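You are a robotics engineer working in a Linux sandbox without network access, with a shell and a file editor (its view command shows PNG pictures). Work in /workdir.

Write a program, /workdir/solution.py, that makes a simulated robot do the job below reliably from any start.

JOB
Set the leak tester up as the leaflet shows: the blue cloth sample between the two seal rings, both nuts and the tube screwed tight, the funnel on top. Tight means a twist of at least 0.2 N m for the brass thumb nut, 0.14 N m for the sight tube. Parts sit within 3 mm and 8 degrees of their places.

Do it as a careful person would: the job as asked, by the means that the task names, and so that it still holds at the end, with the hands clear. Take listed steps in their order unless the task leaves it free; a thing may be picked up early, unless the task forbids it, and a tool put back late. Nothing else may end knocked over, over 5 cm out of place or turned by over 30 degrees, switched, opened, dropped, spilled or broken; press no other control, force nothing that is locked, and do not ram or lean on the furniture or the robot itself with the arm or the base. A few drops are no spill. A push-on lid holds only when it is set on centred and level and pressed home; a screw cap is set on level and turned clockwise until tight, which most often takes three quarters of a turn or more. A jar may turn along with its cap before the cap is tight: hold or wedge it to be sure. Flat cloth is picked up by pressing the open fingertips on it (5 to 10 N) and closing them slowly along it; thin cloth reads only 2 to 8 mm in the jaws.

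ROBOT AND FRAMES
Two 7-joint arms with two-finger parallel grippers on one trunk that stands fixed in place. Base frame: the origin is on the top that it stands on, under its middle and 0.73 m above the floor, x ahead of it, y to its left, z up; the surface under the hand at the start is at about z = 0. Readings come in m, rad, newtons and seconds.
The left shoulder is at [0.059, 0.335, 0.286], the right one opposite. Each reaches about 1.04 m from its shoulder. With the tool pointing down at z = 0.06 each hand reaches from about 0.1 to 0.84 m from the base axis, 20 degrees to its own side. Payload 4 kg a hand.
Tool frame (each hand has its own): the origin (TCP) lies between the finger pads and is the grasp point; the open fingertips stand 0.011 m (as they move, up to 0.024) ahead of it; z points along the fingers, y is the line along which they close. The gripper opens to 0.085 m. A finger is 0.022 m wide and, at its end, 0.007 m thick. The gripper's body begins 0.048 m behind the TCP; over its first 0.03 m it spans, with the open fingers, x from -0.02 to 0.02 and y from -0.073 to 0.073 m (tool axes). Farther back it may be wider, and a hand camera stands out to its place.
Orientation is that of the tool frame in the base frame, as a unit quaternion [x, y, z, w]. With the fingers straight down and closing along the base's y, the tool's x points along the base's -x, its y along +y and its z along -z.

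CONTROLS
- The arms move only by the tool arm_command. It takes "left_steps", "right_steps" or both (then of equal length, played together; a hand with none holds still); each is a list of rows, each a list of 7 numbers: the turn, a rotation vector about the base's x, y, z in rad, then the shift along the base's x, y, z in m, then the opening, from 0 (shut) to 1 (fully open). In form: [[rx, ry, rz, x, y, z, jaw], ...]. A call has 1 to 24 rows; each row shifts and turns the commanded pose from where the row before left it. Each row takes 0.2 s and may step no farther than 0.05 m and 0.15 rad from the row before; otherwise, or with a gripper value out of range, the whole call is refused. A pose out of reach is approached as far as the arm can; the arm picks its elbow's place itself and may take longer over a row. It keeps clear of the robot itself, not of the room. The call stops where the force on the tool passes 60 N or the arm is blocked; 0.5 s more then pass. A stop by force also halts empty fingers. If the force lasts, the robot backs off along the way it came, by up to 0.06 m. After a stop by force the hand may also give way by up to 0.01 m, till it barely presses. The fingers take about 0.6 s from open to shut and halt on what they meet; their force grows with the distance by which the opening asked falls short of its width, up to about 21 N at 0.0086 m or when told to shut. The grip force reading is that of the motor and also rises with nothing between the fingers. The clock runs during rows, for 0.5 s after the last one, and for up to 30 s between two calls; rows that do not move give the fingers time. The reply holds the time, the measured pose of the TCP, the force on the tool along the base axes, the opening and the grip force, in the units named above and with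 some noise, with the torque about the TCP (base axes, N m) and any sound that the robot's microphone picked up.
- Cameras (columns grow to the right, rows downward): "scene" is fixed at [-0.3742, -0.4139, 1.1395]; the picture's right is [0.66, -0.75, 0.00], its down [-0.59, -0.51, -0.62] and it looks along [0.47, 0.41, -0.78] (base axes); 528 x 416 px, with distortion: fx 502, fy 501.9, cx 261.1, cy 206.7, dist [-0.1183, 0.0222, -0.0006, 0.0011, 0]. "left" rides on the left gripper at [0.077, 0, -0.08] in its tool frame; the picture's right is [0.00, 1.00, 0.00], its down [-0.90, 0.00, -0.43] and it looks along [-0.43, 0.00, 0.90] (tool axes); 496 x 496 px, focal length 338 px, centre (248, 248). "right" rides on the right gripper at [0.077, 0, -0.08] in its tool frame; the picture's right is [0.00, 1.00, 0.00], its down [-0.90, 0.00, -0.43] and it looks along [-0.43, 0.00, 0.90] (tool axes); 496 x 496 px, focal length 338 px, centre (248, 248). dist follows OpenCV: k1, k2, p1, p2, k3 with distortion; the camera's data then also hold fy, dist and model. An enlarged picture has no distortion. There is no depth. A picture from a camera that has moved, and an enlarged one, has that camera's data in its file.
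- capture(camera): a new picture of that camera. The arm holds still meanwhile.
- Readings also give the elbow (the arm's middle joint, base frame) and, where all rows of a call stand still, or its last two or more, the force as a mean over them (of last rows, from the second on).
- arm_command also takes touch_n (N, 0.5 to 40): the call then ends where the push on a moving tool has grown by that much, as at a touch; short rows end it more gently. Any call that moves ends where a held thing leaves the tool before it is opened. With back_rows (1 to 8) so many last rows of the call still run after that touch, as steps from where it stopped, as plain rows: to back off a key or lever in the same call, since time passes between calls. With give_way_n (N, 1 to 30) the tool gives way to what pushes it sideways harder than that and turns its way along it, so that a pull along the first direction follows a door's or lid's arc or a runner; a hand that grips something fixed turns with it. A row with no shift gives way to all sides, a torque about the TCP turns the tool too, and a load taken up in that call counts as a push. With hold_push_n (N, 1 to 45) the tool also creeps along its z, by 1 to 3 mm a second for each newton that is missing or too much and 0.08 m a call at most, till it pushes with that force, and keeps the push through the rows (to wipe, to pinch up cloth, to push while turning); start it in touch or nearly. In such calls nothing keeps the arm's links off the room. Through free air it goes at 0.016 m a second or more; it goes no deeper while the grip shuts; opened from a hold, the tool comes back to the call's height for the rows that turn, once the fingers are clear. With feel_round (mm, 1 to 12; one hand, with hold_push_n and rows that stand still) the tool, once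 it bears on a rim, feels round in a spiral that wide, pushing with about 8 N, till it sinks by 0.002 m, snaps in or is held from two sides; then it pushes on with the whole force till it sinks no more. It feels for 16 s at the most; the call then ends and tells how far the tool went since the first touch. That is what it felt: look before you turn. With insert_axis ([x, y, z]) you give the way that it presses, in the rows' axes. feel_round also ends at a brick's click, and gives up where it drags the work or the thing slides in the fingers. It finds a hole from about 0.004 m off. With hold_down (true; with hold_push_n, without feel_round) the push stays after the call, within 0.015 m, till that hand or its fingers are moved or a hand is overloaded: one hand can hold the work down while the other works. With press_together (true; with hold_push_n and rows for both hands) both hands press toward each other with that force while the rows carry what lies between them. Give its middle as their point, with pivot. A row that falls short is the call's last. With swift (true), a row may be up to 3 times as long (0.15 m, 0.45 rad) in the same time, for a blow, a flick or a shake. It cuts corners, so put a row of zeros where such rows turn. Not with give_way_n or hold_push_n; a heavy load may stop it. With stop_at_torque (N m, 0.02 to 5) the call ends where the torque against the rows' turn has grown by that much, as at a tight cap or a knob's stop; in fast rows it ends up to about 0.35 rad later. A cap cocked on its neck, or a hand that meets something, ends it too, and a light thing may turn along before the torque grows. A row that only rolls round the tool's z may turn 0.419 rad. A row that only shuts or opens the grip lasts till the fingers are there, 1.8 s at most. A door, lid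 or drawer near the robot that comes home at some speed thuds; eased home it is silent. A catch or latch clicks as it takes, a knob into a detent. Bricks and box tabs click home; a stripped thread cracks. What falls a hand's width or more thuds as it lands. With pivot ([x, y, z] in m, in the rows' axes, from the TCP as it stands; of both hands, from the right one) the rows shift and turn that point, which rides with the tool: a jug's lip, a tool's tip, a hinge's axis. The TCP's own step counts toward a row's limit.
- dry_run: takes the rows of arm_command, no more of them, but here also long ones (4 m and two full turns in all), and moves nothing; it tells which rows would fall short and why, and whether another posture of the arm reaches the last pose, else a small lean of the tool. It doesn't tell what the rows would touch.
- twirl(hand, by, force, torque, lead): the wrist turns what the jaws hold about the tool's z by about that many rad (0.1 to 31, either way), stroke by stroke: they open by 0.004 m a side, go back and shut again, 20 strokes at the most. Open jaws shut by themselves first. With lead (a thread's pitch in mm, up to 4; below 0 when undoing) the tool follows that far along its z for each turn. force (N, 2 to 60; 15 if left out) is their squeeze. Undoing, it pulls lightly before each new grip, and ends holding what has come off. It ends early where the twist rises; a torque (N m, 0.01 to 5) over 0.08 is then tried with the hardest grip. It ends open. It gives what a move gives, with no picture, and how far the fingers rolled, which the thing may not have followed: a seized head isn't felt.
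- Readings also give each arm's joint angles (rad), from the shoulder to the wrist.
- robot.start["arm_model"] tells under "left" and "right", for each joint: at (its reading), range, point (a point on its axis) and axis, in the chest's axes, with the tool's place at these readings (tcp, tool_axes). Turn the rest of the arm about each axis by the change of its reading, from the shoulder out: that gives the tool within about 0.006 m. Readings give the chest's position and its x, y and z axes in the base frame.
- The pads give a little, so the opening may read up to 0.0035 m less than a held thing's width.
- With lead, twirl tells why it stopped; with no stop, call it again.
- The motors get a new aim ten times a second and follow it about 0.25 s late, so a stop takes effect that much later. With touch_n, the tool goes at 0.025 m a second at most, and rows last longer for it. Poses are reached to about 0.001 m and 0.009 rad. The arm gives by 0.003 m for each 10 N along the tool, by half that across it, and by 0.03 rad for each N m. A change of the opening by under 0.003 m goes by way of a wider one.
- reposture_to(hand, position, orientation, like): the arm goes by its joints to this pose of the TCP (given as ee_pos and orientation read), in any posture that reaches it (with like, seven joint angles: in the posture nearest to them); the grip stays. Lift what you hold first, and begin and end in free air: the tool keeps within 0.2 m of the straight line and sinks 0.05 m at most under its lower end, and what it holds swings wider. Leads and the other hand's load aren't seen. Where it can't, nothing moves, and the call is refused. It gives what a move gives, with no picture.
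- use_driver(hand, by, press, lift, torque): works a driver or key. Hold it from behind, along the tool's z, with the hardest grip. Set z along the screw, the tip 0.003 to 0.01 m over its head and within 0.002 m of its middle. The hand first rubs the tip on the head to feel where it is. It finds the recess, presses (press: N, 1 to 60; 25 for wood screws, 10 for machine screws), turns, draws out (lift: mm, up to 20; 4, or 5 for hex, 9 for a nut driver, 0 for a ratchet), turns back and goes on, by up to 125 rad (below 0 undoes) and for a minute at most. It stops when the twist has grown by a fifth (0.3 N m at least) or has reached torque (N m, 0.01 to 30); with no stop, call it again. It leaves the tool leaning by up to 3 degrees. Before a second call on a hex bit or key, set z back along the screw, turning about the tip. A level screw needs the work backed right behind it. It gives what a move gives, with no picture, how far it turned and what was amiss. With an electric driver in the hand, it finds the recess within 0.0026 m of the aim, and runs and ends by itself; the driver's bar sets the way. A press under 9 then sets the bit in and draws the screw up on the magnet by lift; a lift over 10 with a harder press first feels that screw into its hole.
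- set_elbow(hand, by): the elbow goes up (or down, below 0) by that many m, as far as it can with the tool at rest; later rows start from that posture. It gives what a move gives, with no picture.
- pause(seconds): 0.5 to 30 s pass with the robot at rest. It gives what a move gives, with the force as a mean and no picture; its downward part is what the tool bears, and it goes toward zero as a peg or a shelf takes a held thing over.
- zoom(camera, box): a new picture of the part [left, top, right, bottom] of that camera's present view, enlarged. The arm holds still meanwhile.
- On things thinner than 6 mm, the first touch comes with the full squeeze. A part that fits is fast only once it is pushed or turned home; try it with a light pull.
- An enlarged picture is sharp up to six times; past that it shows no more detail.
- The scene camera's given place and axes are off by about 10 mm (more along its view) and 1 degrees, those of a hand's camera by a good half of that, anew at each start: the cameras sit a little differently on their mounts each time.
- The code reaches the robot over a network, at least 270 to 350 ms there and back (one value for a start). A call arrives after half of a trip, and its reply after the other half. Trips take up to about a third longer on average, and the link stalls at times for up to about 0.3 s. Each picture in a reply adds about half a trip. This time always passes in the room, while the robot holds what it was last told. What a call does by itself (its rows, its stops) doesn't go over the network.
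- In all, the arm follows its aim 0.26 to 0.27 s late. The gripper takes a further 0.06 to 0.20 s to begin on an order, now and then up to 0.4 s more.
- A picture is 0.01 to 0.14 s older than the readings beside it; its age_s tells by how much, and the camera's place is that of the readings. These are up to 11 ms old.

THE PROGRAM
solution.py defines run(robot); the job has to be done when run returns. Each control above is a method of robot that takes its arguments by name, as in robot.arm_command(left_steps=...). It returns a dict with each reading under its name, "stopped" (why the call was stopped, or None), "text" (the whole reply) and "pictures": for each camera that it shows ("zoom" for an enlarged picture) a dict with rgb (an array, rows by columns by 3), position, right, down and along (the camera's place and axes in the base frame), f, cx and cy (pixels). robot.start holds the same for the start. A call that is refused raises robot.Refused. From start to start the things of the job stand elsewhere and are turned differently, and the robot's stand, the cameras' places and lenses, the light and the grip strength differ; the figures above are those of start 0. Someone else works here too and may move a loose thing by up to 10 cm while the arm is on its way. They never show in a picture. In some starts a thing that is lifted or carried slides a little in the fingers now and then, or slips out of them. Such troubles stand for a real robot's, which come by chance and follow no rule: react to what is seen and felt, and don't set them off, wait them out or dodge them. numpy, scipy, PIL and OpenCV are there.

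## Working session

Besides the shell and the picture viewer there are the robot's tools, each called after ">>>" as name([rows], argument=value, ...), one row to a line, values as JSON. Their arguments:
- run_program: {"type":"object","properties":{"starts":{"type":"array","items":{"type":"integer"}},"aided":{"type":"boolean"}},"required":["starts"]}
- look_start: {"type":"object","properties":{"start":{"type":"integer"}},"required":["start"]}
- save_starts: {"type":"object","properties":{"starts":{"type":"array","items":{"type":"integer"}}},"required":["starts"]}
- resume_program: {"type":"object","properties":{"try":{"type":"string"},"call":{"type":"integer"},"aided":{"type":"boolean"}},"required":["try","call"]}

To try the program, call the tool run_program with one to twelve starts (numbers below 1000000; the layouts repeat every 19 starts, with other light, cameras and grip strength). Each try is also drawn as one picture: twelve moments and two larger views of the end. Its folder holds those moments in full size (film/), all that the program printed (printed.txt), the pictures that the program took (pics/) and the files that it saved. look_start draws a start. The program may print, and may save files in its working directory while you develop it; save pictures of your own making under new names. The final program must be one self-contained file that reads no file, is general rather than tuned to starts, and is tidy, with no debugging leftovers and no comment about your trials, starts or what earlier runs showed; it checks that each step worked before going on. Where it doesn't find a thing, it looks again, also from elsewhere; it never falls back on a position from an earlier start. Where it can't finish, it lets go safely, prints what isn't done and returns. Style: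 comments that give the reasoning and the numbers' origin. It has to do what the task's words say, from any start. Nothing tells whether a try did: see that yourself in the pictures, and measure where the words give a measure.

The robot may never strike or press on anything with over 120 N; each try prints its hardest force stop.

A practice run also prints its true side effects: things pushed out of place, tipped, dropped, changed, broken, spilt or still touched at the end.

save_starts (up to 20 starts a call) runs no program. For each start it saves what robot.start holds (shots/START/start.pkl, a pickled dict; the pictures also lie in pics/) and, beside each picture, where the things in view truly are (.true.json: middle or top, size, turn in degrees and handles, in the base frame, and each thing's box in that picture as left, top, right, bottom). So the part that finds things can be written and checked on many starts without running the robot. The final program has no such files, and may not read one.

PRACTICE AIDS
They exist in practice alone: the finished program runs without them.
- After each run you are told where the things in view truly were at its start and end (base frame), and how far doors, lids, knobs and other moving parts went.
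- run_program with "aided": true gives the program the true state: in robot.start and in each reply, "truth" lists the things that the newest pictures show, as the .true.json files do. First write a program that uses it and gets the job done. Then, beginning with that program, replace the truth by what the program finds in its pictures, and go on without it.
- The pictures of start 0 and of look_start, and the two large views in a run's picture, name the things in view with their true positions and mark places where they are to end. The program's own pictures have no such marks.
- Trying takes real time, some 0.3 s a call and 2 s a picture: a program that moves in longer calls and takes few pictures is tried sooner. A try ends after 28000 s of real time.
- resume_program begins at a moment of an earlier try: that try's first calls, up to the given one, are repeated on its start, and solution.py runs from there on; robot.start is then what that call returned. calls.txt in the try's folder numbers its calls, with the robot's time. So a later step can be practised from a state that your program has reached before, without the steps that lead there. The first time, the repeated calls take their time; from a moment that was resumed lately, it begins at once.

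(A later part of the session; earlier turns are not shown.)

```bash
cd /workdir && cat src/c_vision.py src/e_arm.py dev/devlog.py dev/e4.py build.py tab.py sheet.py
```

```text
# ---------------------------------------------------------------- fitting shapes to pictures

class View:
    """A hand camera's picture. mount (shift and turn of the camera on the hand) is shared with the arm,
    so that earlier pictures gain from a later calibration."""

    def __init__(self, picture, mount, hand):
        self.rgb, self.mount, self.hand = picture['rgb'], mount, hand
        self.image = cv2.GaussianBlur(self.rgb.astype(np.float32), (0, 0), 0.8)
        axes = np.column_stack([picture[k] for k in ('right', 'down', 'along')])
        self.given = Pose(picture['position'], Rotation.from_matrix(axes).as_matrix())
        self.f = picture['f']
        self.centre = np.array([picture['cx'], picture['cy']]) - 0.5
        self.size = np.array(self.rgb.shape[1::-1])

    def camera(self, change=0.0):
        mount = self.mount + change
        return self.given * Pose(mount[:3], turn(mount[3:]))

    def project(self, P, camera=None):
        c = (camera or self.camera()).local(P)
        return c[..., :2] / np.maximum(c[..., 2:], MM) * self.f + self.centre

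    def ground(self, pixels, z):
        """Where the pixels' rays meet the height z."""
        camera = self.camera()
        rays = np.insert((pixels - self.centre) / self.f, 2, 1, axis=-1) @ camera.R.T
        return camera.p + rays * (z - camera.p[2]) / np.minimum(rays[..., 2:], -0.01)

    def pixel(self, point):
        """A pixel's width at that point."""
        return length(self.camera().p - point) / self.f

    def shows(self, P, others=()):
        """Which points are in the picture and hidden neither by the hand nor by the other (shape, pose)."""
        pixels, eye = self.project(P), self.camera().p
        seen = ((pixels > 3) & (pixels < self.size - 4)).all(1)
        for shape, pose in (self.hand, *others):
            seen[seen] = ~shape.hides(pose.local(P[seen]), pose.local(eye))
        return seen

    def gradients(self):
        return [cv2.Sobel(self.image, cv2.CV_32F, *d, scale=0.125) for d in ((1, 0), (0, 1))]

    def grain(self):
        """The usual gradient, which is the camera's noise since most of a picture is smooth."""
        return max(0.3, float(np.median(np.sqrt(sum((g * g).sum(2) for g in self.gradients)))))

    def field(self):
        return edge_field(*self.gradients, self.grain)


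def edge_field(gx, gy, grain):
    """Edge directions as vectors of the doubled angle: 1 long on a clear edge of any colour, 0 on grain."""
    xx, yy, xy = (gx * gx).sum(2), (gy * gy).sum(2), (gx * gy).sum(2)
    return np.dstack([xx - yy, 2 * xy]) / (xx + yy + (4 * grain) ** 2)[..., None]


def doubled(normals):
    return np.stack([normals[..., 0] ** 2 - normals[..., 1] ** 2, 2 * normals[..., 0] * normals[..., 1]], -1)


def sample(image, pixels, border=cv2.BORDER_REPLICATE):
    pixels = pixels.astype(np.float32)
    return cv2.remap(image, pixels[..., 0], pixels[..., 1], cv2.INTER_LINEAR, borderMode=border)


def outline(view, bodies, pose, others=(), spacing=6):
    """The visible edge points of bodies [(shape, pose in the frame)] with that frame at pose:
    in the frame, in the picture, and the edges' normals there."""
    eye, placed = view.camera().p, [(shape, pose * at) for shape, at in bodies]
    points, directions = [], []
    for i, (shape, at) in enumerate(placed):
        P, T = shape.edges(at.local(eye), spacing * view.pixel(at(shape.middle)))
        seen = view.shows(at(P), [*placed[:i], *placed[i + 1:], *others])
        points.append(at(P[seen]))
        directions.append(T[seen] @ at.R.T)
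    P, T = np.vstack(points), np.vstack(directions)
    pixels = view.project(P)
    return pose.local(P), pixels, unit(view.project(P + 0.1 * MM * T) - pixels)[:, ::-1] * (-1, 1)


def search(views, bodies, guesses, span, step, others=()):
    """Slides each guess over the table by up to span; returns the best score (0 to 1) and its pose."""
    line = np.arange(-int(span / step), int(span / step) + 1) * step
    shifts = np.array([(x, y, 0) for x in line for y in line])
    best = -1.0, guesses[0]
    for guess in guesses:
        total, count = np.zeros(len(shifts)), 0
        for view in views:
            P, _, normals = outline(view, bodies, guess, others, spacing=4)
            pick = np.linspace(0, len(P) - 1, min(len(P), 200)).astype(int)
            if len(pick):
                found = sample(view.field, view.project(guess(P[pick]) + shifts[:, None]), cv2.BORDER_CONSTANT)
                total += np.einsum('spk,pk->s', found, doubled(normals[pick]))
                count += len(pick)
        score = total.max() / (count + 10)      # a handful of points proves nothing
        if score > best[0]:
            best = score, guess.moved(shifts[total.argmax()])
    return best


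def nearest_edges(view, pixels, normals, reach):
    """For each point: how many pixels along its normal the likeliest edge lies, and whether there is one."""
    steps = np.arange(-math.ceil(reach) - 2, math.ceil(reach) + 3)
    lines = pixels[:, None] + normals[:, None] * steps[:, None]
    colours = sum(sample(view.image, lines + k * normals[:, None, ::-1] * (-1, 1)) for k in (-2, 0, 2)) / 3
    slope = np.linalg.norm(colours[:, 2:] - colours[:, :-2], axis=2) / 2
    before, here, after, steps = slope[:, :-2], slope[:, 1:-1], slope[:, 2:], steps[2:-2]
    peak = (here >= before) & (here > after) & (here > 2 * view.grain)
    at = np.arange(len(pixels)), (peak * np.sqrt(here) * np.exp(-(steps / reach) ** 2)).argmax(1)
    between = 0.5 * (before - after)[at] / np.minimum((before - 2 * here + after)[at], -1e-6)
    return steps[at[1]] + between * peak[at], peak[at]


def freedoms(shifts=(), turns=()):
    """Ways in which a fit may move a pose: directions whose lengths tell how far is plausible."""
    return np.array([np.r_[s, 0, 0, 0] for s in shifts] + [np.r_[0, 0, 0, t] for t in turns])


SLIDE = freedoms([X * 0.02, Y * 0.02])
SLIDE_AND_TURN = freedoms([X * 0.02, Y * 0.02], [Z * 0.2])
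MOUNT_ERROR = np.array([5 * MM] * 3 + [0.01] * 3)   # as given for the hand cameras


def refine(views, bodies, start, free, others=(), reaches=(2, 1.2, 0.7, 0.5), calibrate=False):
    """Fits the pose to the nearest edges, looking less far (mm) in each round; with calibrate also
    the camera's mount. Returns the pose and the share of the outline that lies on edges."""
    n = len(free)
    x = np.zeros(n + 6 * calibrate)

    def pose_at(x):
        change = x[:n] @ free
        return start.moved(change[:3], change[3:])

    def pixels_at(x, view, P):
        return view.project(pose_at(x)(P), view.camera(x[n:] * MOUNT_ERROR if calibrate else 0.0))

    outlines = [(view, *outline(view, bodies, start, others)) for view in views]
    outlines = [(view, P, normals, view.pixel(start(P.mean(0))) / MM) for view, P, _, normals in outlines if len(P) > 8]
    if not outlines:
        return start, 0.0
    for reach in reaches:
        slopes, errors, found, widths = [], [], [], []
        for view, P, normals, mm in outlines:
            pixels = pixels_at(x, view, P)
            offset, there = nearest_edges(view, pixels, normals, max(reach / mm, 1.5))
            slopes.append(np.column_stack([((pixels_at(x + d, view, P) - pixels) * normals).sum(1) * 1e3 * mm
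                                           for d in np.eye(len(x)) * 1e-3]))
            errors.append(offset * mm)
            found.append(there)
            widths.append(np.full(len(P), max(reach / 3, mm / 2)))
        J, error, found, width = np.vstack(slopes), *map(np.concatenate, (errors, found, widths))
        step = np.zeros(len(x))
        for _ in range(6):
            # Neighbouring points err together: a picture counts as 30 independent measurements.
            weight = found / (width ** 2 + (error - J @ step) ** 2) * 30 * len(outlines) / len(error)
            step = np.linalg.solve((J.T * weight) @ J + np.eye(len(x)), (J.T * weight) @ error - x)
        x += step
    if calibrate:
        views[0].mount += x[n:] * MOUNT_ERROR
    return pose_at(x), float(np.mean(found & (abs(error - J @ step) < 2 * width)))


# ---------------------------------------------------------------- the arms

FULL_GAP = 0.085
DOWN = np.diag([1.0, -1.0, -1.0])       # tool axes: fingers down, camera toward +x
CAMERA = Pose((0.077, 0, -0.08), turn(Y * -math.asin(0.43)) @ turn(Z * math.pi / 2))


class Trouble(Exception):
    """A step did not go as planned."""


def tool_axes(camera_side, lean=0.0):
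    """Fingers down with the camera toward that bearing; lean tips the fingers that way too."""
    return turn(Z * camera_side) @ turn(Y * -lean) @ DOWN


class Arm:
    def __init__(self, robot, side):
        self.robot, self.side = robot, side
        start, model = robot.start, robot.start['arm_model'][side]
        joints = Pose(start['chest position'], np.transpose(start['chest axes']))([*model['point'], model['tcp']])
        self.shoulder = joints[1]
        self.upper_arm, self.forearm, self.hand = (length(joints[i + 2] - joints[i]) for i in (1, 3, 5))
        self.roll_sense = np.sign(np.dot(model['axis'][6], model['tool_axes'][2]))
        # The wrist's distance from the shoulder, with the elbow 0.1 rad short of its limit or bent by 0.35 rad.
        self.nearest, self.farthest = (length(self.upper_arm * X + self.forearm * heading(bend))
                                       for bend in (model['range'][3][1] - 0.1, 0.35))
        self.outward = np.sign(self.shoulder[1])
        self.mount = np.zeros(6)
        self.jaw = 1.0
        self.read(start)

    def read(self, reply):
        def reading(name):
            return reply[f'{self.side}_{name}']

        self.pose = Pose(reading('ee_pos'), Rotation.from_quat(reading('orientation')).as_matrix())
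        self.gap, self.joints = reading('finger_gap'), reading('joint angles')
        self.force, self.moment = np.array(reading('contact_force')), np.array(reading('moment'))
        self.stopped, self.text = reply['stopped'], reply['text']

    # -- kinematics, for the posture with the elbow up

    def wrist(self, pose):
        return pose.p - self.hand * pose.axis - self.shoulder

    def twist(self, pose):
        """About the last joint's angle: 0 with the camera facing away from the shoulder."""
        return wrap(bearing(self.wrist(pose)) - bearing(swing(pose.axis, -Z) @ pose.R[:, 0]))

    def strain(self, pose):
        """How awkward a pose is: about 0 to 1, infinite where the joints won't allow it."""
        wrist = self.wrist(pose)
        span, twist = length(wrist), abs(self.twist(pose))
        if not self.nearest < span < self.farthest or twist > 2.55:
            return math.inf
        out = wrist / span
        along = (self.upper_arm ** 2 - self.forearm ** 2 + span ** 2) / (2 * span)
        elbow = out * along + unit(Z - out * out[2]) * math.sqrt(self.upper_arm ** 2 - along ** 2)
        if math.acos(min(1, unit(wrist - elbow) @ pose.axis)) > 1.9:   # the wrist bends by 2.04 at most
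            return math.inf
        sideways = pose.axis @ unit(np.cross(Z, wrist))
        margin = min(span - self.nearest, self.farthest - span)
        return (twist / 2.55) ** 4 + 0.1 * twist + abs(sideways) + max(0, 0.5 - margin / 0.05)

    def posed(self, azimuth, radius, height, twist=0.0, pointing=-Z):
        """The pose with the wrist at that azimuth and radius from the shoulder and the TCP at that height."""
        p = self.shoulder + heading(azimuth) * radius + self.hand * pointing
        return Pose((p[0], p[1], height), swing(-Z, pointing) @ tool_axes(azimuth - twist))

    def route(self, start, goal, height, pull_in):
        """Poses from start to goal: up to height, round the shoulder as the joints would go, and down.

        The wrist stays within its reach, and the hand never turns through its last joint's stop.
        """
        def coordinates(pose):
            wrist = self.wrist(pose)
            azimuth = wrap(bearing(wrist))
            return np.r_[azimuth, length(wrist[:2]), pose.p[2], self.twist(pose), turn(Z * -azimuth) @ pose.axis]

        def pose_at(c):
            pointing = turn(Z * c[0]) @ unit(c[4:])
            rise = c[2] - self.hand * pointing[2] - self.shoulder[2]
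            least, most = (math.sqrt(max(span ** 2 - rise ** 2, 0.01)) for span in (self.nearest, self.farthest))
            return self.posed(c[0], min(max(c[1], least), most), c[2], c[3], pointing)

        a, b = coordinates(start), coordinates(goal)
        if start is self.pose:
            a[3] += 2 * math.pi * round((self.joints[6] * self.roll_sense - a[3]) / (2 * math.pi))
        high_a, high_b = a.copy(), b.copy()
        high_a[2], high_b[2] = max(a[2], height), max(b[2], height)
        middle = (high_a + high_b) / 2
        middle[1] -= pull_in
        poses = [start]
        for c, d in itertools.pairwise((a, high_a, middle, high_b, b)):
            one, other = pose_at(c), pose_at(d)
            n = math.ceil(max(length(other.p - one.p) / 0.03, abs(d[0] - c[0]) * c[1] / 0.03,
                              (abs(d[0] - c[0] - d[3] + c[3]) + length(d[4:] - c[4:])) / 0.12) - 1e-6)
            poses += [pose_at(c + (d - c) * (i + 1) / n) for i in range(n)]
            if n and d is not middle:
                poses.append(poses[-1])     # the arm lags by a row: let it finish a leg before the next
        return poses + [goal]

    def rows(self, poses, jaw=None):
        jaw = self.jaw if jaw is None else jaw
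        return [[*map(float, turn_of(b.R @ a.R.T)), *map(float, b.p - a.p), jaw] for a, b in itertools.pairwise(poses)]

    def can_follow(self, poses):
        """Asks the robot, which also knows its own body and the other arm."""
        some = [poses[i] for i in np.unique(np.linspace(0, len(poses) - 1, 25).round().astype(int))]
        try:
            text = self.robot.dry_run(**{f'{self.side}_steps': self.rows(some)})['text']
            if 'every row is in reach' not in text: print('   DRY', self.side, text[:300])  # DEV
            return 'every row is in reach' in text
        except self.robot.Refused:
            return False

    # -- moves

    def play(self, rows, **options):
        for i in range(0, len(rows), 24):
            self.read(self.robot.arm_command(**{f'{self.side}_steps': rows[i:i + 24]}, **options))
            if self.stopped:
                print('   STOP', self.side, self.stopped[:110])  # DEV
                break

    def still(self, count):
        return [[0.0] * 6 + [self.jaw]] * count

    def follow(self, poses, rest=2, **options):
        fine = [poses[0]]
        for pose in poses[1:]:
            last = fine[-1]
            shift, rotation = pose.p - last.p, turn_of(pose.R @ last.R.T)
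            n = max(1, math.ceil(length(shift) / 0.045), math.ceil(length(rotation) / 0.14))
            fine += [last.moved(shift * (i + 1) / n, rotation * (i + 1) / n) for i in range(n)]
        self.play(self.rows(fine) + self.still(rest), **options)

    def straight(self, goal, step=0.02, rest=1, **options):
        shift, rotation = goal.p - self.pose.p, turn_of(goal.R @ self.pose.R.T)
        n = max(1, math.ceil(length(shift) / step))
        self.follow([self.pose.moved(shift * i / n, rotation * i / n) for i in range(n + 1)], rest, **options)

    def settle(self, goal, across, up, tries=8):
        """Each move ends up to a millimetre off, but the readings tell by how much: correct till it is close."""
        for _ in range(tries):
            shift, rotation = goal.p - self.pose.p, turn_of(goal.R @ self.pose.R.T)
            if length(rotation) < 0.007:
                rotation *= 0
                if length(shift[:2]) < across and abs(shift[2]) < up:
                    return
            self.play([[*map(float, 0.8 * rotation), *map(float, 0.8 * shift), self.jaw]] + self.still(1))

    def open_to(self, gap):
        self.jaw = min(1.0, max(0.0, gap / FULL_GAP))
        self.play(self.still(2))

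    # -- pictures

    def look(self, point=None, half_width=None):
        """A picture of the whole view, or enlarged about a point."""
        if point is None:
            picture = self.robot.capture(camera=self.side)['pictures'][self.side]
        else:
            whole = self.robot.start['pictures'][self.side]
            size = whole['rgb'].shape[0]
            c = (self.pose * CAMERA * Pose(self.mount[:3], turn(self.mount[3:]))).local(point)
            half = min(max(whole['f'] * half_width / c[2], size / 12), size / 2)     # sharp up to six times
            u, v = np.clip(c[:2] / c[2] * whole['f'] + (whole['cx'], whole['cy']), half, size - half)
            box = [int(round(edge)) for edge in (u - half, v - half, u + half, v + half)]
            picture = self.robot.zoom(camera=self.side, box=box)['pictures']['zoom']
        return self.view(picture)

    def view(self, picture):
        view = View(picture, self.mount, (fingers_shape(round(self.gap / MM)), self.pose))
        LOG.append(dict(picture=picture, side=self.side, pose=(self.pose.p, self.pose.R), gap=self.gap, mount=self.mount.copy(), tag=TAG[0]))  # DEV
        return view


import pickle, traceback
LOG=[];TAG=['']
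TRUE={}
NAMES={'tester base':'base','brass thumb nut':'thumb nut','tester leaflet':'leaflet'}
def spy(robot):
    """wraps the robot so that the truth of every reply is kept"""
    class Spy:
        start=robot.start;Refused=robot.Refused;calls=0;clock=0
        def __getattr__(s,n):
            def call(**k):
                r=getattr(robot,n)(**k);Spy.calls+=1;Spy.clock=r.get('clock',Spy.clock)
                if 'truth' in r and r['pictures']: TRUTHS.append((len(LOG),r['truth']))
                return r
            return call
    TRUTHS.append((0,robot.start.get('truth',[])))
    return Spy()
TRUTHS=[]
def dump():
    for l in LOG:
        l['picture']=dict(l['picture']);l['picture']['rgb']=cv2.imencode('.png',l['picture']['rgb'])[1]
    pickle.dump((LOG,TRUTHS),open('log.pkl','wb'))
def true(name):
    for i,ts in TRUTHS[::-1]:
        for t in ts:
            if NAMES.get(t['name'],t['name'])==name: return t
def goto(arm,goal,h=.3):
    path=arm.route(arm.pose,goal,h,0)
    ok=arm.can_follow(path)
    if ok: arm.follow(path)
    print(arm.side,ok,np.round(goal.p,3),'err',np.round((arm.pose.p-goal.p)*1e3,1),'strain %.2f tw %.2f'%(arm.strain(goal),arm.twist(goal)),arm.joints)
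    return ok
def run(robot):
    robot=spy(robot)
    try:
        L,R=Arm(robot,'left'),Arm(robot,'right')
        TAG[0]='start'
        for a in (L,R): a.view(robot.start['pictures'][a.side])
        lf=true('leaflet');lf=level(*lf['centre'][:2],0,np.radians(lf['yaw']))
        def park(a):
            for az in (1.0,.7,.4,0,-.3):
                g=a.posed(az*a.outward,.2,.33,a.outward*1.2)
                if lf.local(g(hand_shape(85).corners))[:,1].max()<.09: break
            goto(a,g)
        for a,o,azs in ((R,L,(.9,.2)),(L,R,(-.75,-.1,.55,1.3))):
            park(o)
            for az in azs:
                lean=.3
                g=a.posed(az,.2,.32,0,heading(az)*math.sin(lean)-Z*math.cos(lean))
                if lf.local(g(hand_shape(85).corners))[:,1].max()>.1: print('wall');continue
                TAG[0]='survey'
                if goto(a,g): a.look()
        b=true('base');B=np.r_[b['centre'][:2],.02]
        for a,o in ((L,R),(R,L)):
            if a is R: park(o)
            az=bearing(B-a.shoulder)
            for tw,lean,d in ((-1.5,0,.3),(-.5,.3,.4),(.5,-.15,.3),(1.5,0,.3)):
                Rm=tool_axes(az-tw,lean);c=Pose((0,0,0),Rm)*CAMERA
                g=Pose(B-c.axis*d-c.p,Rm)
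                TAG[0]='calib'
                if a.strain(g)<9 and goto(a,g,.2): a.look(B,.115)
                else: print('skip',tw)
    except Exception: traceback.print_exc()
    dump()
import sys,re
files=sys.argv[1:]
final='--final' in files
files=[f for f in files if f!='--final']
txt=''.join(open(f).read() for f in files)
if final: txt=''.join(l for l in txt.splitlines(True) if not l.rstrip().endswith('# DEV'))
open('solution.py','w').write(txt)
compile(txt,'solution.py','exec')
import json,pickle,glob
for s in range(19):
    things={}
    for c in ['scene','left','right']:
        for t in json.load(open(f'shots/{s}/pics/000_{c}.true.json'))['things']:
            things[(t['name'],tuple(t['centre']))]=t
    st=pickle.load(open(f'shots/{s}/start.pkl','rb'))
    print('==',s,st['left_ee_pos'],st['right_ee_pos'],st['chest position'], st['arm_model']['left']['point'][0], st['arm_model']['right']['point'][0])
    for k in sorted(things):
        t=things[k]
        if t['name'] in('seal ring','sample hoop'): continue
        ex={a:b for a,b in t.items() if a not in('name','centre','size','yaw','tilt','foot_top_z','box')}
        print('  ',t['name'][:12],t['centre'],int(t['yaw']),t['tilt'] or '',(t['size'],t['foot_top_z']) if t['tilt'] or s==2 else '',ex or '')
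import sys
from PIL import Image
def sheet(files,out,cols=2,rot=0,scale=1):
    ims=[Image.open(f).convert('RGB').rotate(rot) for f in files]
    if scale!=1: ims=[i.resize((int(i.width*scale),int(i.height*scale)),Image.LANCZOS) for i in ims]
    w=max(i.width for i in ims);h=max(i.height for i in ims)
    rows=(len(ims)+cols-1)//cols
    S=Image.new('RGB',(w*cols,h*rows))
    for k,i in enumerate(ims): S.paste(i,((k%cols)*w,(k//cols)*h))
    S.save(out)
if __name__=='__main__':
    sheet(sys.argv[5:],sys.argv[1],int(sys.argv[2]),float(sys.argv[3]),float(sys.argv[4]))
```

```bash
cd /workdir && python3 tab.py | head -230; ls runs/006_start0/pics; python3 sheet.py v/s.png 4 0 0.8 runs/006_start0/pics/*.png
```

```text
== 0 [0.4336, 0.153, 0.3485] [0.4341, -0.1518, 0.3233] [0.0001, 0.0, 0.2858] [0.06, 0.33, -0.1283] [0.06, -0.33, -0.1283]
   brass thumb  [0.358, 0.384, 0.007] -118   
   brass thumb  [0.396, 0.327, 0.007] 36   
   drip cup [0.279, 0.314, 0.013] 17   
   funnel [0.346, -0.182, 0.034] -77   
   parts board [0.3, -0.147, 0.014] -77   
   sight tube [0.326, -0.054, 0.078] -104   
   socket plate [0.374, 0.485, 0.011] -25   
   spacer post [0.218, 0.225, 0.02] 91   
   spacer post [0.239, 0.094, 0.02] -11   
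   tester base [0.387, 0.124, 0.049] 94   
   tester leafl [0.564, 0.198, 0.133] -91   
== 1 [0.5404, 0.0567, 0.3243] [0.4447, -0.3122, 0.3036] [0.0001, 0.0, 0.2859] [0.06, 0.33, -0.1283] [0.06, -0.33, -0.1283]
   brass thumb  [0.421, 0.15, 0.007] -110   
   brass thumb  [0.435, 0.21, 0.007] -99   
   drip cup [0.373, -0.077, 0.013] 80   
   funnel [0.283, -0.323, 0.034] -110   
   parts board [0.264, -0.268, 0.014] -110   
   pinned plate [0.22, 0.317, 0.011] -39   
   sight tube [0.324, -0.189, 0.078] 138   
   socket plate [0.579, 0.369, 0.011] -173   
   spacer post [0.363, 0.305, 0.02] 58   
   spacer post [0.445, -0.114, 0.02] 73   
   tester base [0.172, 0.106, 0.049] 153   
   tester leafl [0.611, 0.058, 0.133] -90   
== 2 [0.4708, 0.2716, 0.3681] [0.3542, -0.1267, 0.383] [0.0, -0.0001, 0.2858] [0.06, 0.33, -0.1283] [0.06, -0.33, -0.1283]
   brass thumb  [0.42, 0.242, 0.007] -9  ([0.027, 0.027, 0.014], [0.0, 0.014]) 
   brass thumb  [0.428, 0.384, 0.007] -46  ([0.027, 0.027, 0.014], [0.0, 0.014]) 
   drip cup [0.425, 0.483, 0.013] 86  ([0.041, 0.04, 0.026], [0.0, 0.026]) 
   funnel [0.282, -0.122, 0.034] -60  ([0.056, 0.056, 0.044], [0.012, 0.056]) 
   parts board [0.227, -0.101, 0.014] -60  ([0.21, 0.145, 0.028], [0.0, 0.028]) 
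   pinned plate [0.324, 0.361, 0.011] 90  ([0.15, 0.056, 0.022], [0.0, 0.023]) 
   sight tube [0.215, -0.029, 0.078] 139  ([0.03, 0.03, 0.14], [0.008, 0.148]) 
   socket plate [0.553, 0.551, 0.011] -142  ([0.15, 0.056, 0.021], [0.0, 0.021]) 
   spacer post [0.148, 0.306, 0.02] -164  ([0.018, 0.018, 0.04], [0.0, 0.04]) 
   spacer post [0.41, 0.125, 0.02] -141  ([0.018, 0.018, 0.04], [0.0, 0.04]) 
   tester base [0.258, 0.151, 0.049] 46  ([0.19, 0.11, 0.098], [0.0, 0.098]) 
   tester leafl [0.569, 0.18, 0.133] -90  ([0.42, 0.193, 0.265], [0.0, 0.265]) 
== 3 [0.4252, 0.1751, 0.3369] [0.4163, -0.1958, 0.33] [0.0001, -0.0, 0.2859] [0.06, 0.33, -0.1283] [0.06, -0.33, -0.1283]
   brass thumb  [0.347, 0.303, 0.007] -62   
   brass thumb  [0.376, 0.358, 0.007] 83   
   funnel [0.299, -0.202, 0.034] -60   
   parts board [0.244, -0.182, 0.014] -60   
   pinned plate [0.106, 0.518, 0.011] 36   
   sight tube [0.218, -0.084, 0.078] 169   
   socket plate [0.434, 0.483, 0.011] 176   
   spacer post [0.11, 0.121, 0.02] -135   
   spacer post [0.355, 0.254, 0.02] 114   
   tester base [0.255, 0.097, 0.049] -82   
   tester leafl [0.516, 0.042, 0.133] -87   
== 4 [0.4274, 0.1702, 0.3637] [0.4419, -0.1276, 0.3389] [0.0, -0.0001, 0.2859] [0.06, 0.33, -0.1283] [0.06, -0.33, -0.1283]
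   brass thumb  [0.479, 0.257, 0.007] -105   
   brass thumb  [0.483, 0.166, 0.007] -75   
   drip cup [0.399, 0.037, 0.013] 137   
   funnel [0.444, -0.278, 0.019] -127 62 ([0.056, 0.056, 0.044], [-0.022, 0.061]) 
   parts board [0.366, -0.153, 0.014] -92   
   pinned plate [0.158, 0.437, 0.011] 75   
   sight tube [0.405, -0.109, 0.078] -92   
   socket plate [0.384, 0.482, 0.011] 62   
   spacer post [0.173, 0.269, 0.02] 99   
   spacer post [0.571, 0.474, 0.02] -133   
   tester base [0.37, 0.226, 0.049] 98   
   tester leafl [0.62, 0.14, 0.133] -92   
== 5 [0.4241, 0.1778, 0.3079] [0.4824, -0.2508, 0.2848] [-0.0001, 0.0, 0.2856] [0.06, 0.33, -0.1283] [0.06, -0.33, -0.1283]
   brass thumb  [0.462, 0.14, 0.007] 60   
   brass thumb  [0.478, 0.243, 0.007] -175   
   drip cup [0.447, -0.099, 0.013] -99   
   funnel [0.308, -0.283, 0.03] -59   
   parts board [0.298, -0.178, 0.014] -107   
   pinned plate [0.335, 0.358, 0.011] -97   
   sight tube [0.383, -0.004, 0.015] 163 90 ([0.03, 0.03, 0.14], [-0.007, 0.036]) 
   socket plate [0.465, 0.374, 0.011] 41   
   spacer post [0.131, 0.238, 0.02] -64   
   spacer post [0.195, 0.309, 0.02] -174   
   tester base [0.243, 0.128, 0.049] -81   
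   tester leafl [0.619, 0.03, 0.133] -90   
== 6 [0.4788, 0.2572, 0.2998] [0.4276, -0.1691, 0.3007] [0.0, -0.0, 0.2858] [0.06, 0.33, -0.1283] [0.06, -0.33, -0.1283]
   brass thumb  [0.354, 0.291, 0.007] -89   
   brass thumb  [0.37, 0.348, 0.007] -100   
   drip cup [0.275, 0.348, 0.013] 48   
   funnel [0.295, -0.229, 0.03] -162   
   parts board [0.249, -0.146, 0.014] -82   
   pinned plate [0.221, 0.496, 0.011] -115   
   sight tube [0.321, 0.048, 0.015] -178 90 ([0.03, 0.03, 0.14], [-0.003, 0.033]) 
   socket plate [0.068, 0.541, 0.011] -85   
   spacer post [0.344, 0.231, 0.02] 23   
   spacer post [0.355, 0.089, 0.02] 26   
   tester base [0.197, 0.167, 0.049] -73   
   tester leafl [0.519, 0.13, 0.133] -90   
== 7 [0.4629, 0.2848, 0.3412] [0.3612, -0.1044, 0.3669] [-0.0001, 0.0001, 0.2858] [0.06, 0.33, -0.1283] [0.06, -0.33, -0.1283]
   brass thumb  [0.5, 0.13, 0.007] -168   
   brass thumb  [0.528, 0.264, 0.007] -133   
   drip cup [0.675, 0.275, 0.013] -77   
   funnel [0.105, -0.171, 0.034] -132   
   parts board [0.108, -0.113, 0.014] -132   
   pinned plate [0.596, 0.397, 0.011] -147   
   sight tube [0.366, -0.084, 0.015] 136 90 ([0.03, 0.03, 0.14], [-0.004, 0.033]) 
   socket plate [0.319, 0.46, 0.011] -120   
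   spacer post [0.544, 0.185, 0.02] -135   
   spacer post [0.608, 0.184, 0.02] 175   
   tester base [0.304, 0.138, 0.049] 123   
   tester leafl [0.518, -0.084, 0.133] -134   
== 8 [0.4479, 0.1036, 0.2923] [0.3614, -0.2844, 0.3445] [0.0001, 0.0, 0.2857] [0.06, 0.33, -0.1283] [0.06, -0.33, -0.1283]
   brass thumb  [0.305, 0.188, 0.007] -114   
   brass thumb  [0.383, 0.061, 0.007] -157   
   drip cup [0.137, 0.209, 0.013] 97   
   funnel [0.257, -0.278, 0.034] -103   
   parts board [0.231, -0.226, 0.014] -103   
   pinned plate [0.294, 0.332, 0.011] -81   
   sight tube [0.299, -0.151, 0.078] -97   
   socket plate [0.439, 0.469, 0.011] -114   
   spacer post [0.051, 0.253, 0.02] 106   
   spacer post [0.373, 0.217, 0.02] 15   
   tester base [0.227, 0.062, 0.049] 16   
   tester leafl [0.519, 0.03, 0.133] -90   
== 9 [0.4339, 0.1524, 0.3511] [0.4672, -0.2776, 0.283] [-0.0001, 0.0, 0.2859] [0.06, 0.33, -0.1283] [0.06, -0.33, -0.1283]
   brass thumb  [0.339, 0.246, 0.007] -176   
   brass thumb  [0.384, 0.183, 0.007] -39   
   funnel [0.354, -0.223, 0.034] -99   
   parts board [0.324, -0.172, 0.014] -99   
   pinned plate [0.276, 0.393, 0.011] -112   
   sight tube [0.326, 0.014, 0.015] 173 90 ([0.03, 0.03, 0.14], [-0.005, 0.034]) 
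   socket plate [0.434, 0.409, 0.011] -72   
   spacer post [0.246, 0.262, 0.02] 128   
   spacer post [0.282, 0.2, 0.02] -23   
   tester base [0.219, 0.086, 0.049] 160   
   tester leafl [0.526, 0.005, 0.133] -90   
== 10 [0.3718, 0.2706, 0.3826] [0.4527, -0.081, 0.2747] [-0.0001, 0.0, 0.2859] [0.06, 0.33, -0.1283] [0.06, -0.33, -0.1283]
   brass thumb  [0.375, 0.479, 0.007] -166   
   brass thumb  [0.494, 0.486, 0.007] -17   
   drip cup [0.474, 0.18, 0.013] -71   
   funnel [0.315, -0.187, 0.031] -161 6 ([0.056, 0.056, 0.044], [0.005, 0.056]) 
   parts board [0.276, -0.112, 0.014] -85   
   pinned plate [0.178, 0.473, 0.011] 44   
   sight tube [0.233, 0.078, 0.015] -173 90 ([0.03, 0.03, 0.14], [-0.002, 0.032]) 
   socket plate [0.301, 0.644, 0.011] 23   
   spacer post [0.205, 0.182, 0.02] -153   
   spacer post [0.447, 0.505, 0.02] 54   
   tester base [0.349, 0.223, 0.049] 76   
   tester leafl [0.619, 0.23, 0.133] -90   
== 11 [0.5402, 0.0584, 0.3223] [0.3771, -0.263, 0.3538] [-0.0001, -0.0001, 0.2858] [0.06, 0.33, -0.1283] [0.06, -0.33, -0.1283]
   brass thumb  [0.29, 0.28, 0.007] -58   
   brass thumb  [0.323, 0.334, 0.007] -90   
   funnel [0.276, -0.211, 0.034] -93   
   parts board [0.241, -0.164, 0.014] -93   
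   pinned plate [0.185, 0.341, 0.011] -117   
   sight tube [0.28, -0.121, 0.078] -93   
   socket plate [0.455, 0.396, 0.011] 148   
   spacer post [0.107, -0.019, 0.02] 70   
   tester base [0.233, 0.093, 0.049] -98   
   tester leafl [0.47, 0.065, 0.133] -91   
== 12 [0.5133, 0.266, 0.2994] [0.4208, -0.1861, 0.3177] [-0.0001, -0.0, 0.2857] [0.06, 0.33, -0.1283] [0.06, -0.33, -0.1283]
   brass thumb  [0.429, 0.024, 0.007] -2   
   brass thumb  [0.526, 0.217, 0.007] -91   
   drip cup [0.483, 0.134, 0.013] -86   
   funnel [0.314, -0.208, 0.034] -128   
   parts board [0.312, -0.15, 0.014] -128   
   pinned plate [0.245, 0.393, 0.011] -169   
   sight tube [0.369, -0.137, 0.078] -128   
   socket plate [0.498, 0.467, 0.011] -79   
   spacer post [0.346, 0.072, 0.02] -115   
   spacer post [0.422, 0.087, 0.02] 147   
   tester base [0.242, 0.208, 0.049] -164   
   tester leafl [0.621, -0.048, 0.133] -90   
== 13 [0.4274, 0.1694, 0.3701] [0.4186, -0.1907, 0.3516] [-0.0001, 0.0002, 0.2858] [0.06, 0.33, -0.1283] [0.06, -0.33, -0.1283]
   brass thumb  [0.409, 0.199, 0.007] -69   
   brass thumb  [0.536, 0.38, 0.007] -18   
   drip cup [0.188, 0.267, 0.013] 2   
   funnel [0.408, -0.284, 0.023] 46 76 ([0.056, 0.056, 0.044], [-0.02, 0.067]) 
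   parts board [0.327, -0.188, 0.014] -73   
   pinned plate [0.108, 0.46, 0.011] 3   
   sight tube [0.346, -0.088, 0.078] -138   
   socket plate [0.373, 0.417, 0.011] -92   
   spacer post [0.283, 0.312, 0.02] -122   
   spacer post [0.365, 0.29, 0.02] -18   
   tester base [0.297, 0.054, 0.049] 162   
   tester leafl [0.568, 0.127, 0.133] -89   
== 14 [0.4547, 0.0685, 0.3835] [0.3695, -0.2736, 0.3249] [-0.0, -0.0001, 0.2858] [0.06, 0.33, -0.1283] [0.06, -0.33, -0.1283]
   brass thumb  [0.376, 0.183, 0.007] 63   
   brass thumb  [0.467, 0.272, 0.007] -21   
   drip cup [0.193, 0.199, 0.013] -133   
   funnel [0.41, -0.292, 0.034] -115   
   parts board [0.395, -0.236, 0.014] -115   
   pinned plate [0.221, 0.362, 0.011] 82   
   sight tube [0.453, -0.185, 0.078] -91   
   socket plate [0.446, 0.405, 0.011] -79   
   spacer post [0.548, 0.354, 0.02] -56   
   spacer post [0.605, 0.304, 0.02] 20   
   tester base [0.342, 0.017, 0.049] 78   
   tester leafl [0.621, 0.054, 0.133] -90   
== 15 [0.418, 0.1916, 0.275] [0.423, -0.1813, 0.3389] [0.0, 0.0001, 0.2857] [0.06, 0.33, -0.1283] [0.06, -0.33, -0.1283]
   brass thumb  [0.382, 0.358, 0.007] -77   
   brass thumb  [0.435, 0.395, 0.007] -90   
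   drip cup [0.39, 0.464, 0.013] -157   
   funnel [0.34, -0.2, 0.023] -14 76 ([0.056, 0.056, 0.044], [-0.015, 0.062]) 
   parts board [0.26, -0.108, 0.014] -74   
   pinned plate [0.31, 0.411, 0.011] 90   
   sight tube [0.286, 0.002, 0.078] -75   
   socket plate [0.468, 0.515, 0.011] 97   
   spacer post [0.142, 0.436, 0.02] -17   
   spacer post [0.397, 0.068, 0.02] 119   
   tester base [0.268, 0.145, 0.049] 81   
   tester leafl [0.565, 0.187, 0.133] -91   
== 16 [0.4367, 0.144, 0.298] [0.4649, -0.2816, 0.3415] [-0.0, 0.0001, 0.2858] [0.06, 0.33, -0.1283] [0.06, -0.33, -0.1283]
   brass thumb  [0.424, 0.22, 0.007] -86   
   brass thumb  [0.479, 0.291, 0.007] 178   
   drip cup [0.3, -0.075, 0.013] -129   
   funnel [0.424, -0.274, 0.034] -87   
   parts board [0.384, -0.23, 0.014] -87   
   pinned plate [0.297, 0.405, 0.011] 92   
   sight tube [0.424, -0.131, 0.078] 148   
   socket plate [0.418, 0.366, 0.011] -91   
   spacer post [0.309, 0.252, 0.02] -177   
   spacer post [0.535, 0.317, 0.02] 33   
   tester base [0.267, 0.135, 0.049] 156   
   tester leafl [0.619, 0.03, 0.133] -90   
== 17 [0.5415, 0.0469, 0.3206] [0.5109, -0.5361, 0.2927] [0.0, 0.0001, 0.286] [0.06, 0.33, -0.1283] [0.06, -0.33, -0.1283]
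   brass thumb  [0.385, 0.086, 0.007] 36   
   brass thumb  [0.454, 0.343, 0.007] 20   
   drip cup [0.49, 0.418, 0.013] -149   
   funnel [0.339, -0.347, 0.034] -111   
   parts board [0.321, -0.291, 0.014] -111   
   pinned plate [0.33, 0.465, 0.011] 114   
   sight tube [0.372, -0.263, 0.078] -111   
   socket plate [0.36, 0.224, 0.011] -169   
   spacer post [0.205, 0.287, 0.02] -130   
   spacer post [0.344, -0.048, 0.02] 121   
   tester base [0.244, 0.035, 0.049] 90   
   tester leafl [0.621, 0.047, 0.133] -90   
== 18 [0.4314, 0.1586, 0.3661] [0.3628, -0.0996, 0.3688] [0.0, 0.0, 0.2859] [0.06, 0.33, -0.1283] [0.06, -0.33, -0.1283]
000_left.json
000_left.png
000_right.json
000_right.png
000_scene.json
000_scene.png
009_right.json
009_right.png
013_right.json
013_right.png
019_left.json
019_left.png
022_left.json
022_left.png
026_left.json
026_left.png
029_left.json
029_left.png
034_zoom.json
034_zoom.png
038_zoom.json
038_zoom.png
041_zoom.json
041_zoom.png
045_zoom.json
045_zoom.png
054_zoom.json
054_zoom.png
058_zoom.json
058_zoom.png
061_zoom.json
061_zoom.png
065_zoom.json
065_zoom.png
```

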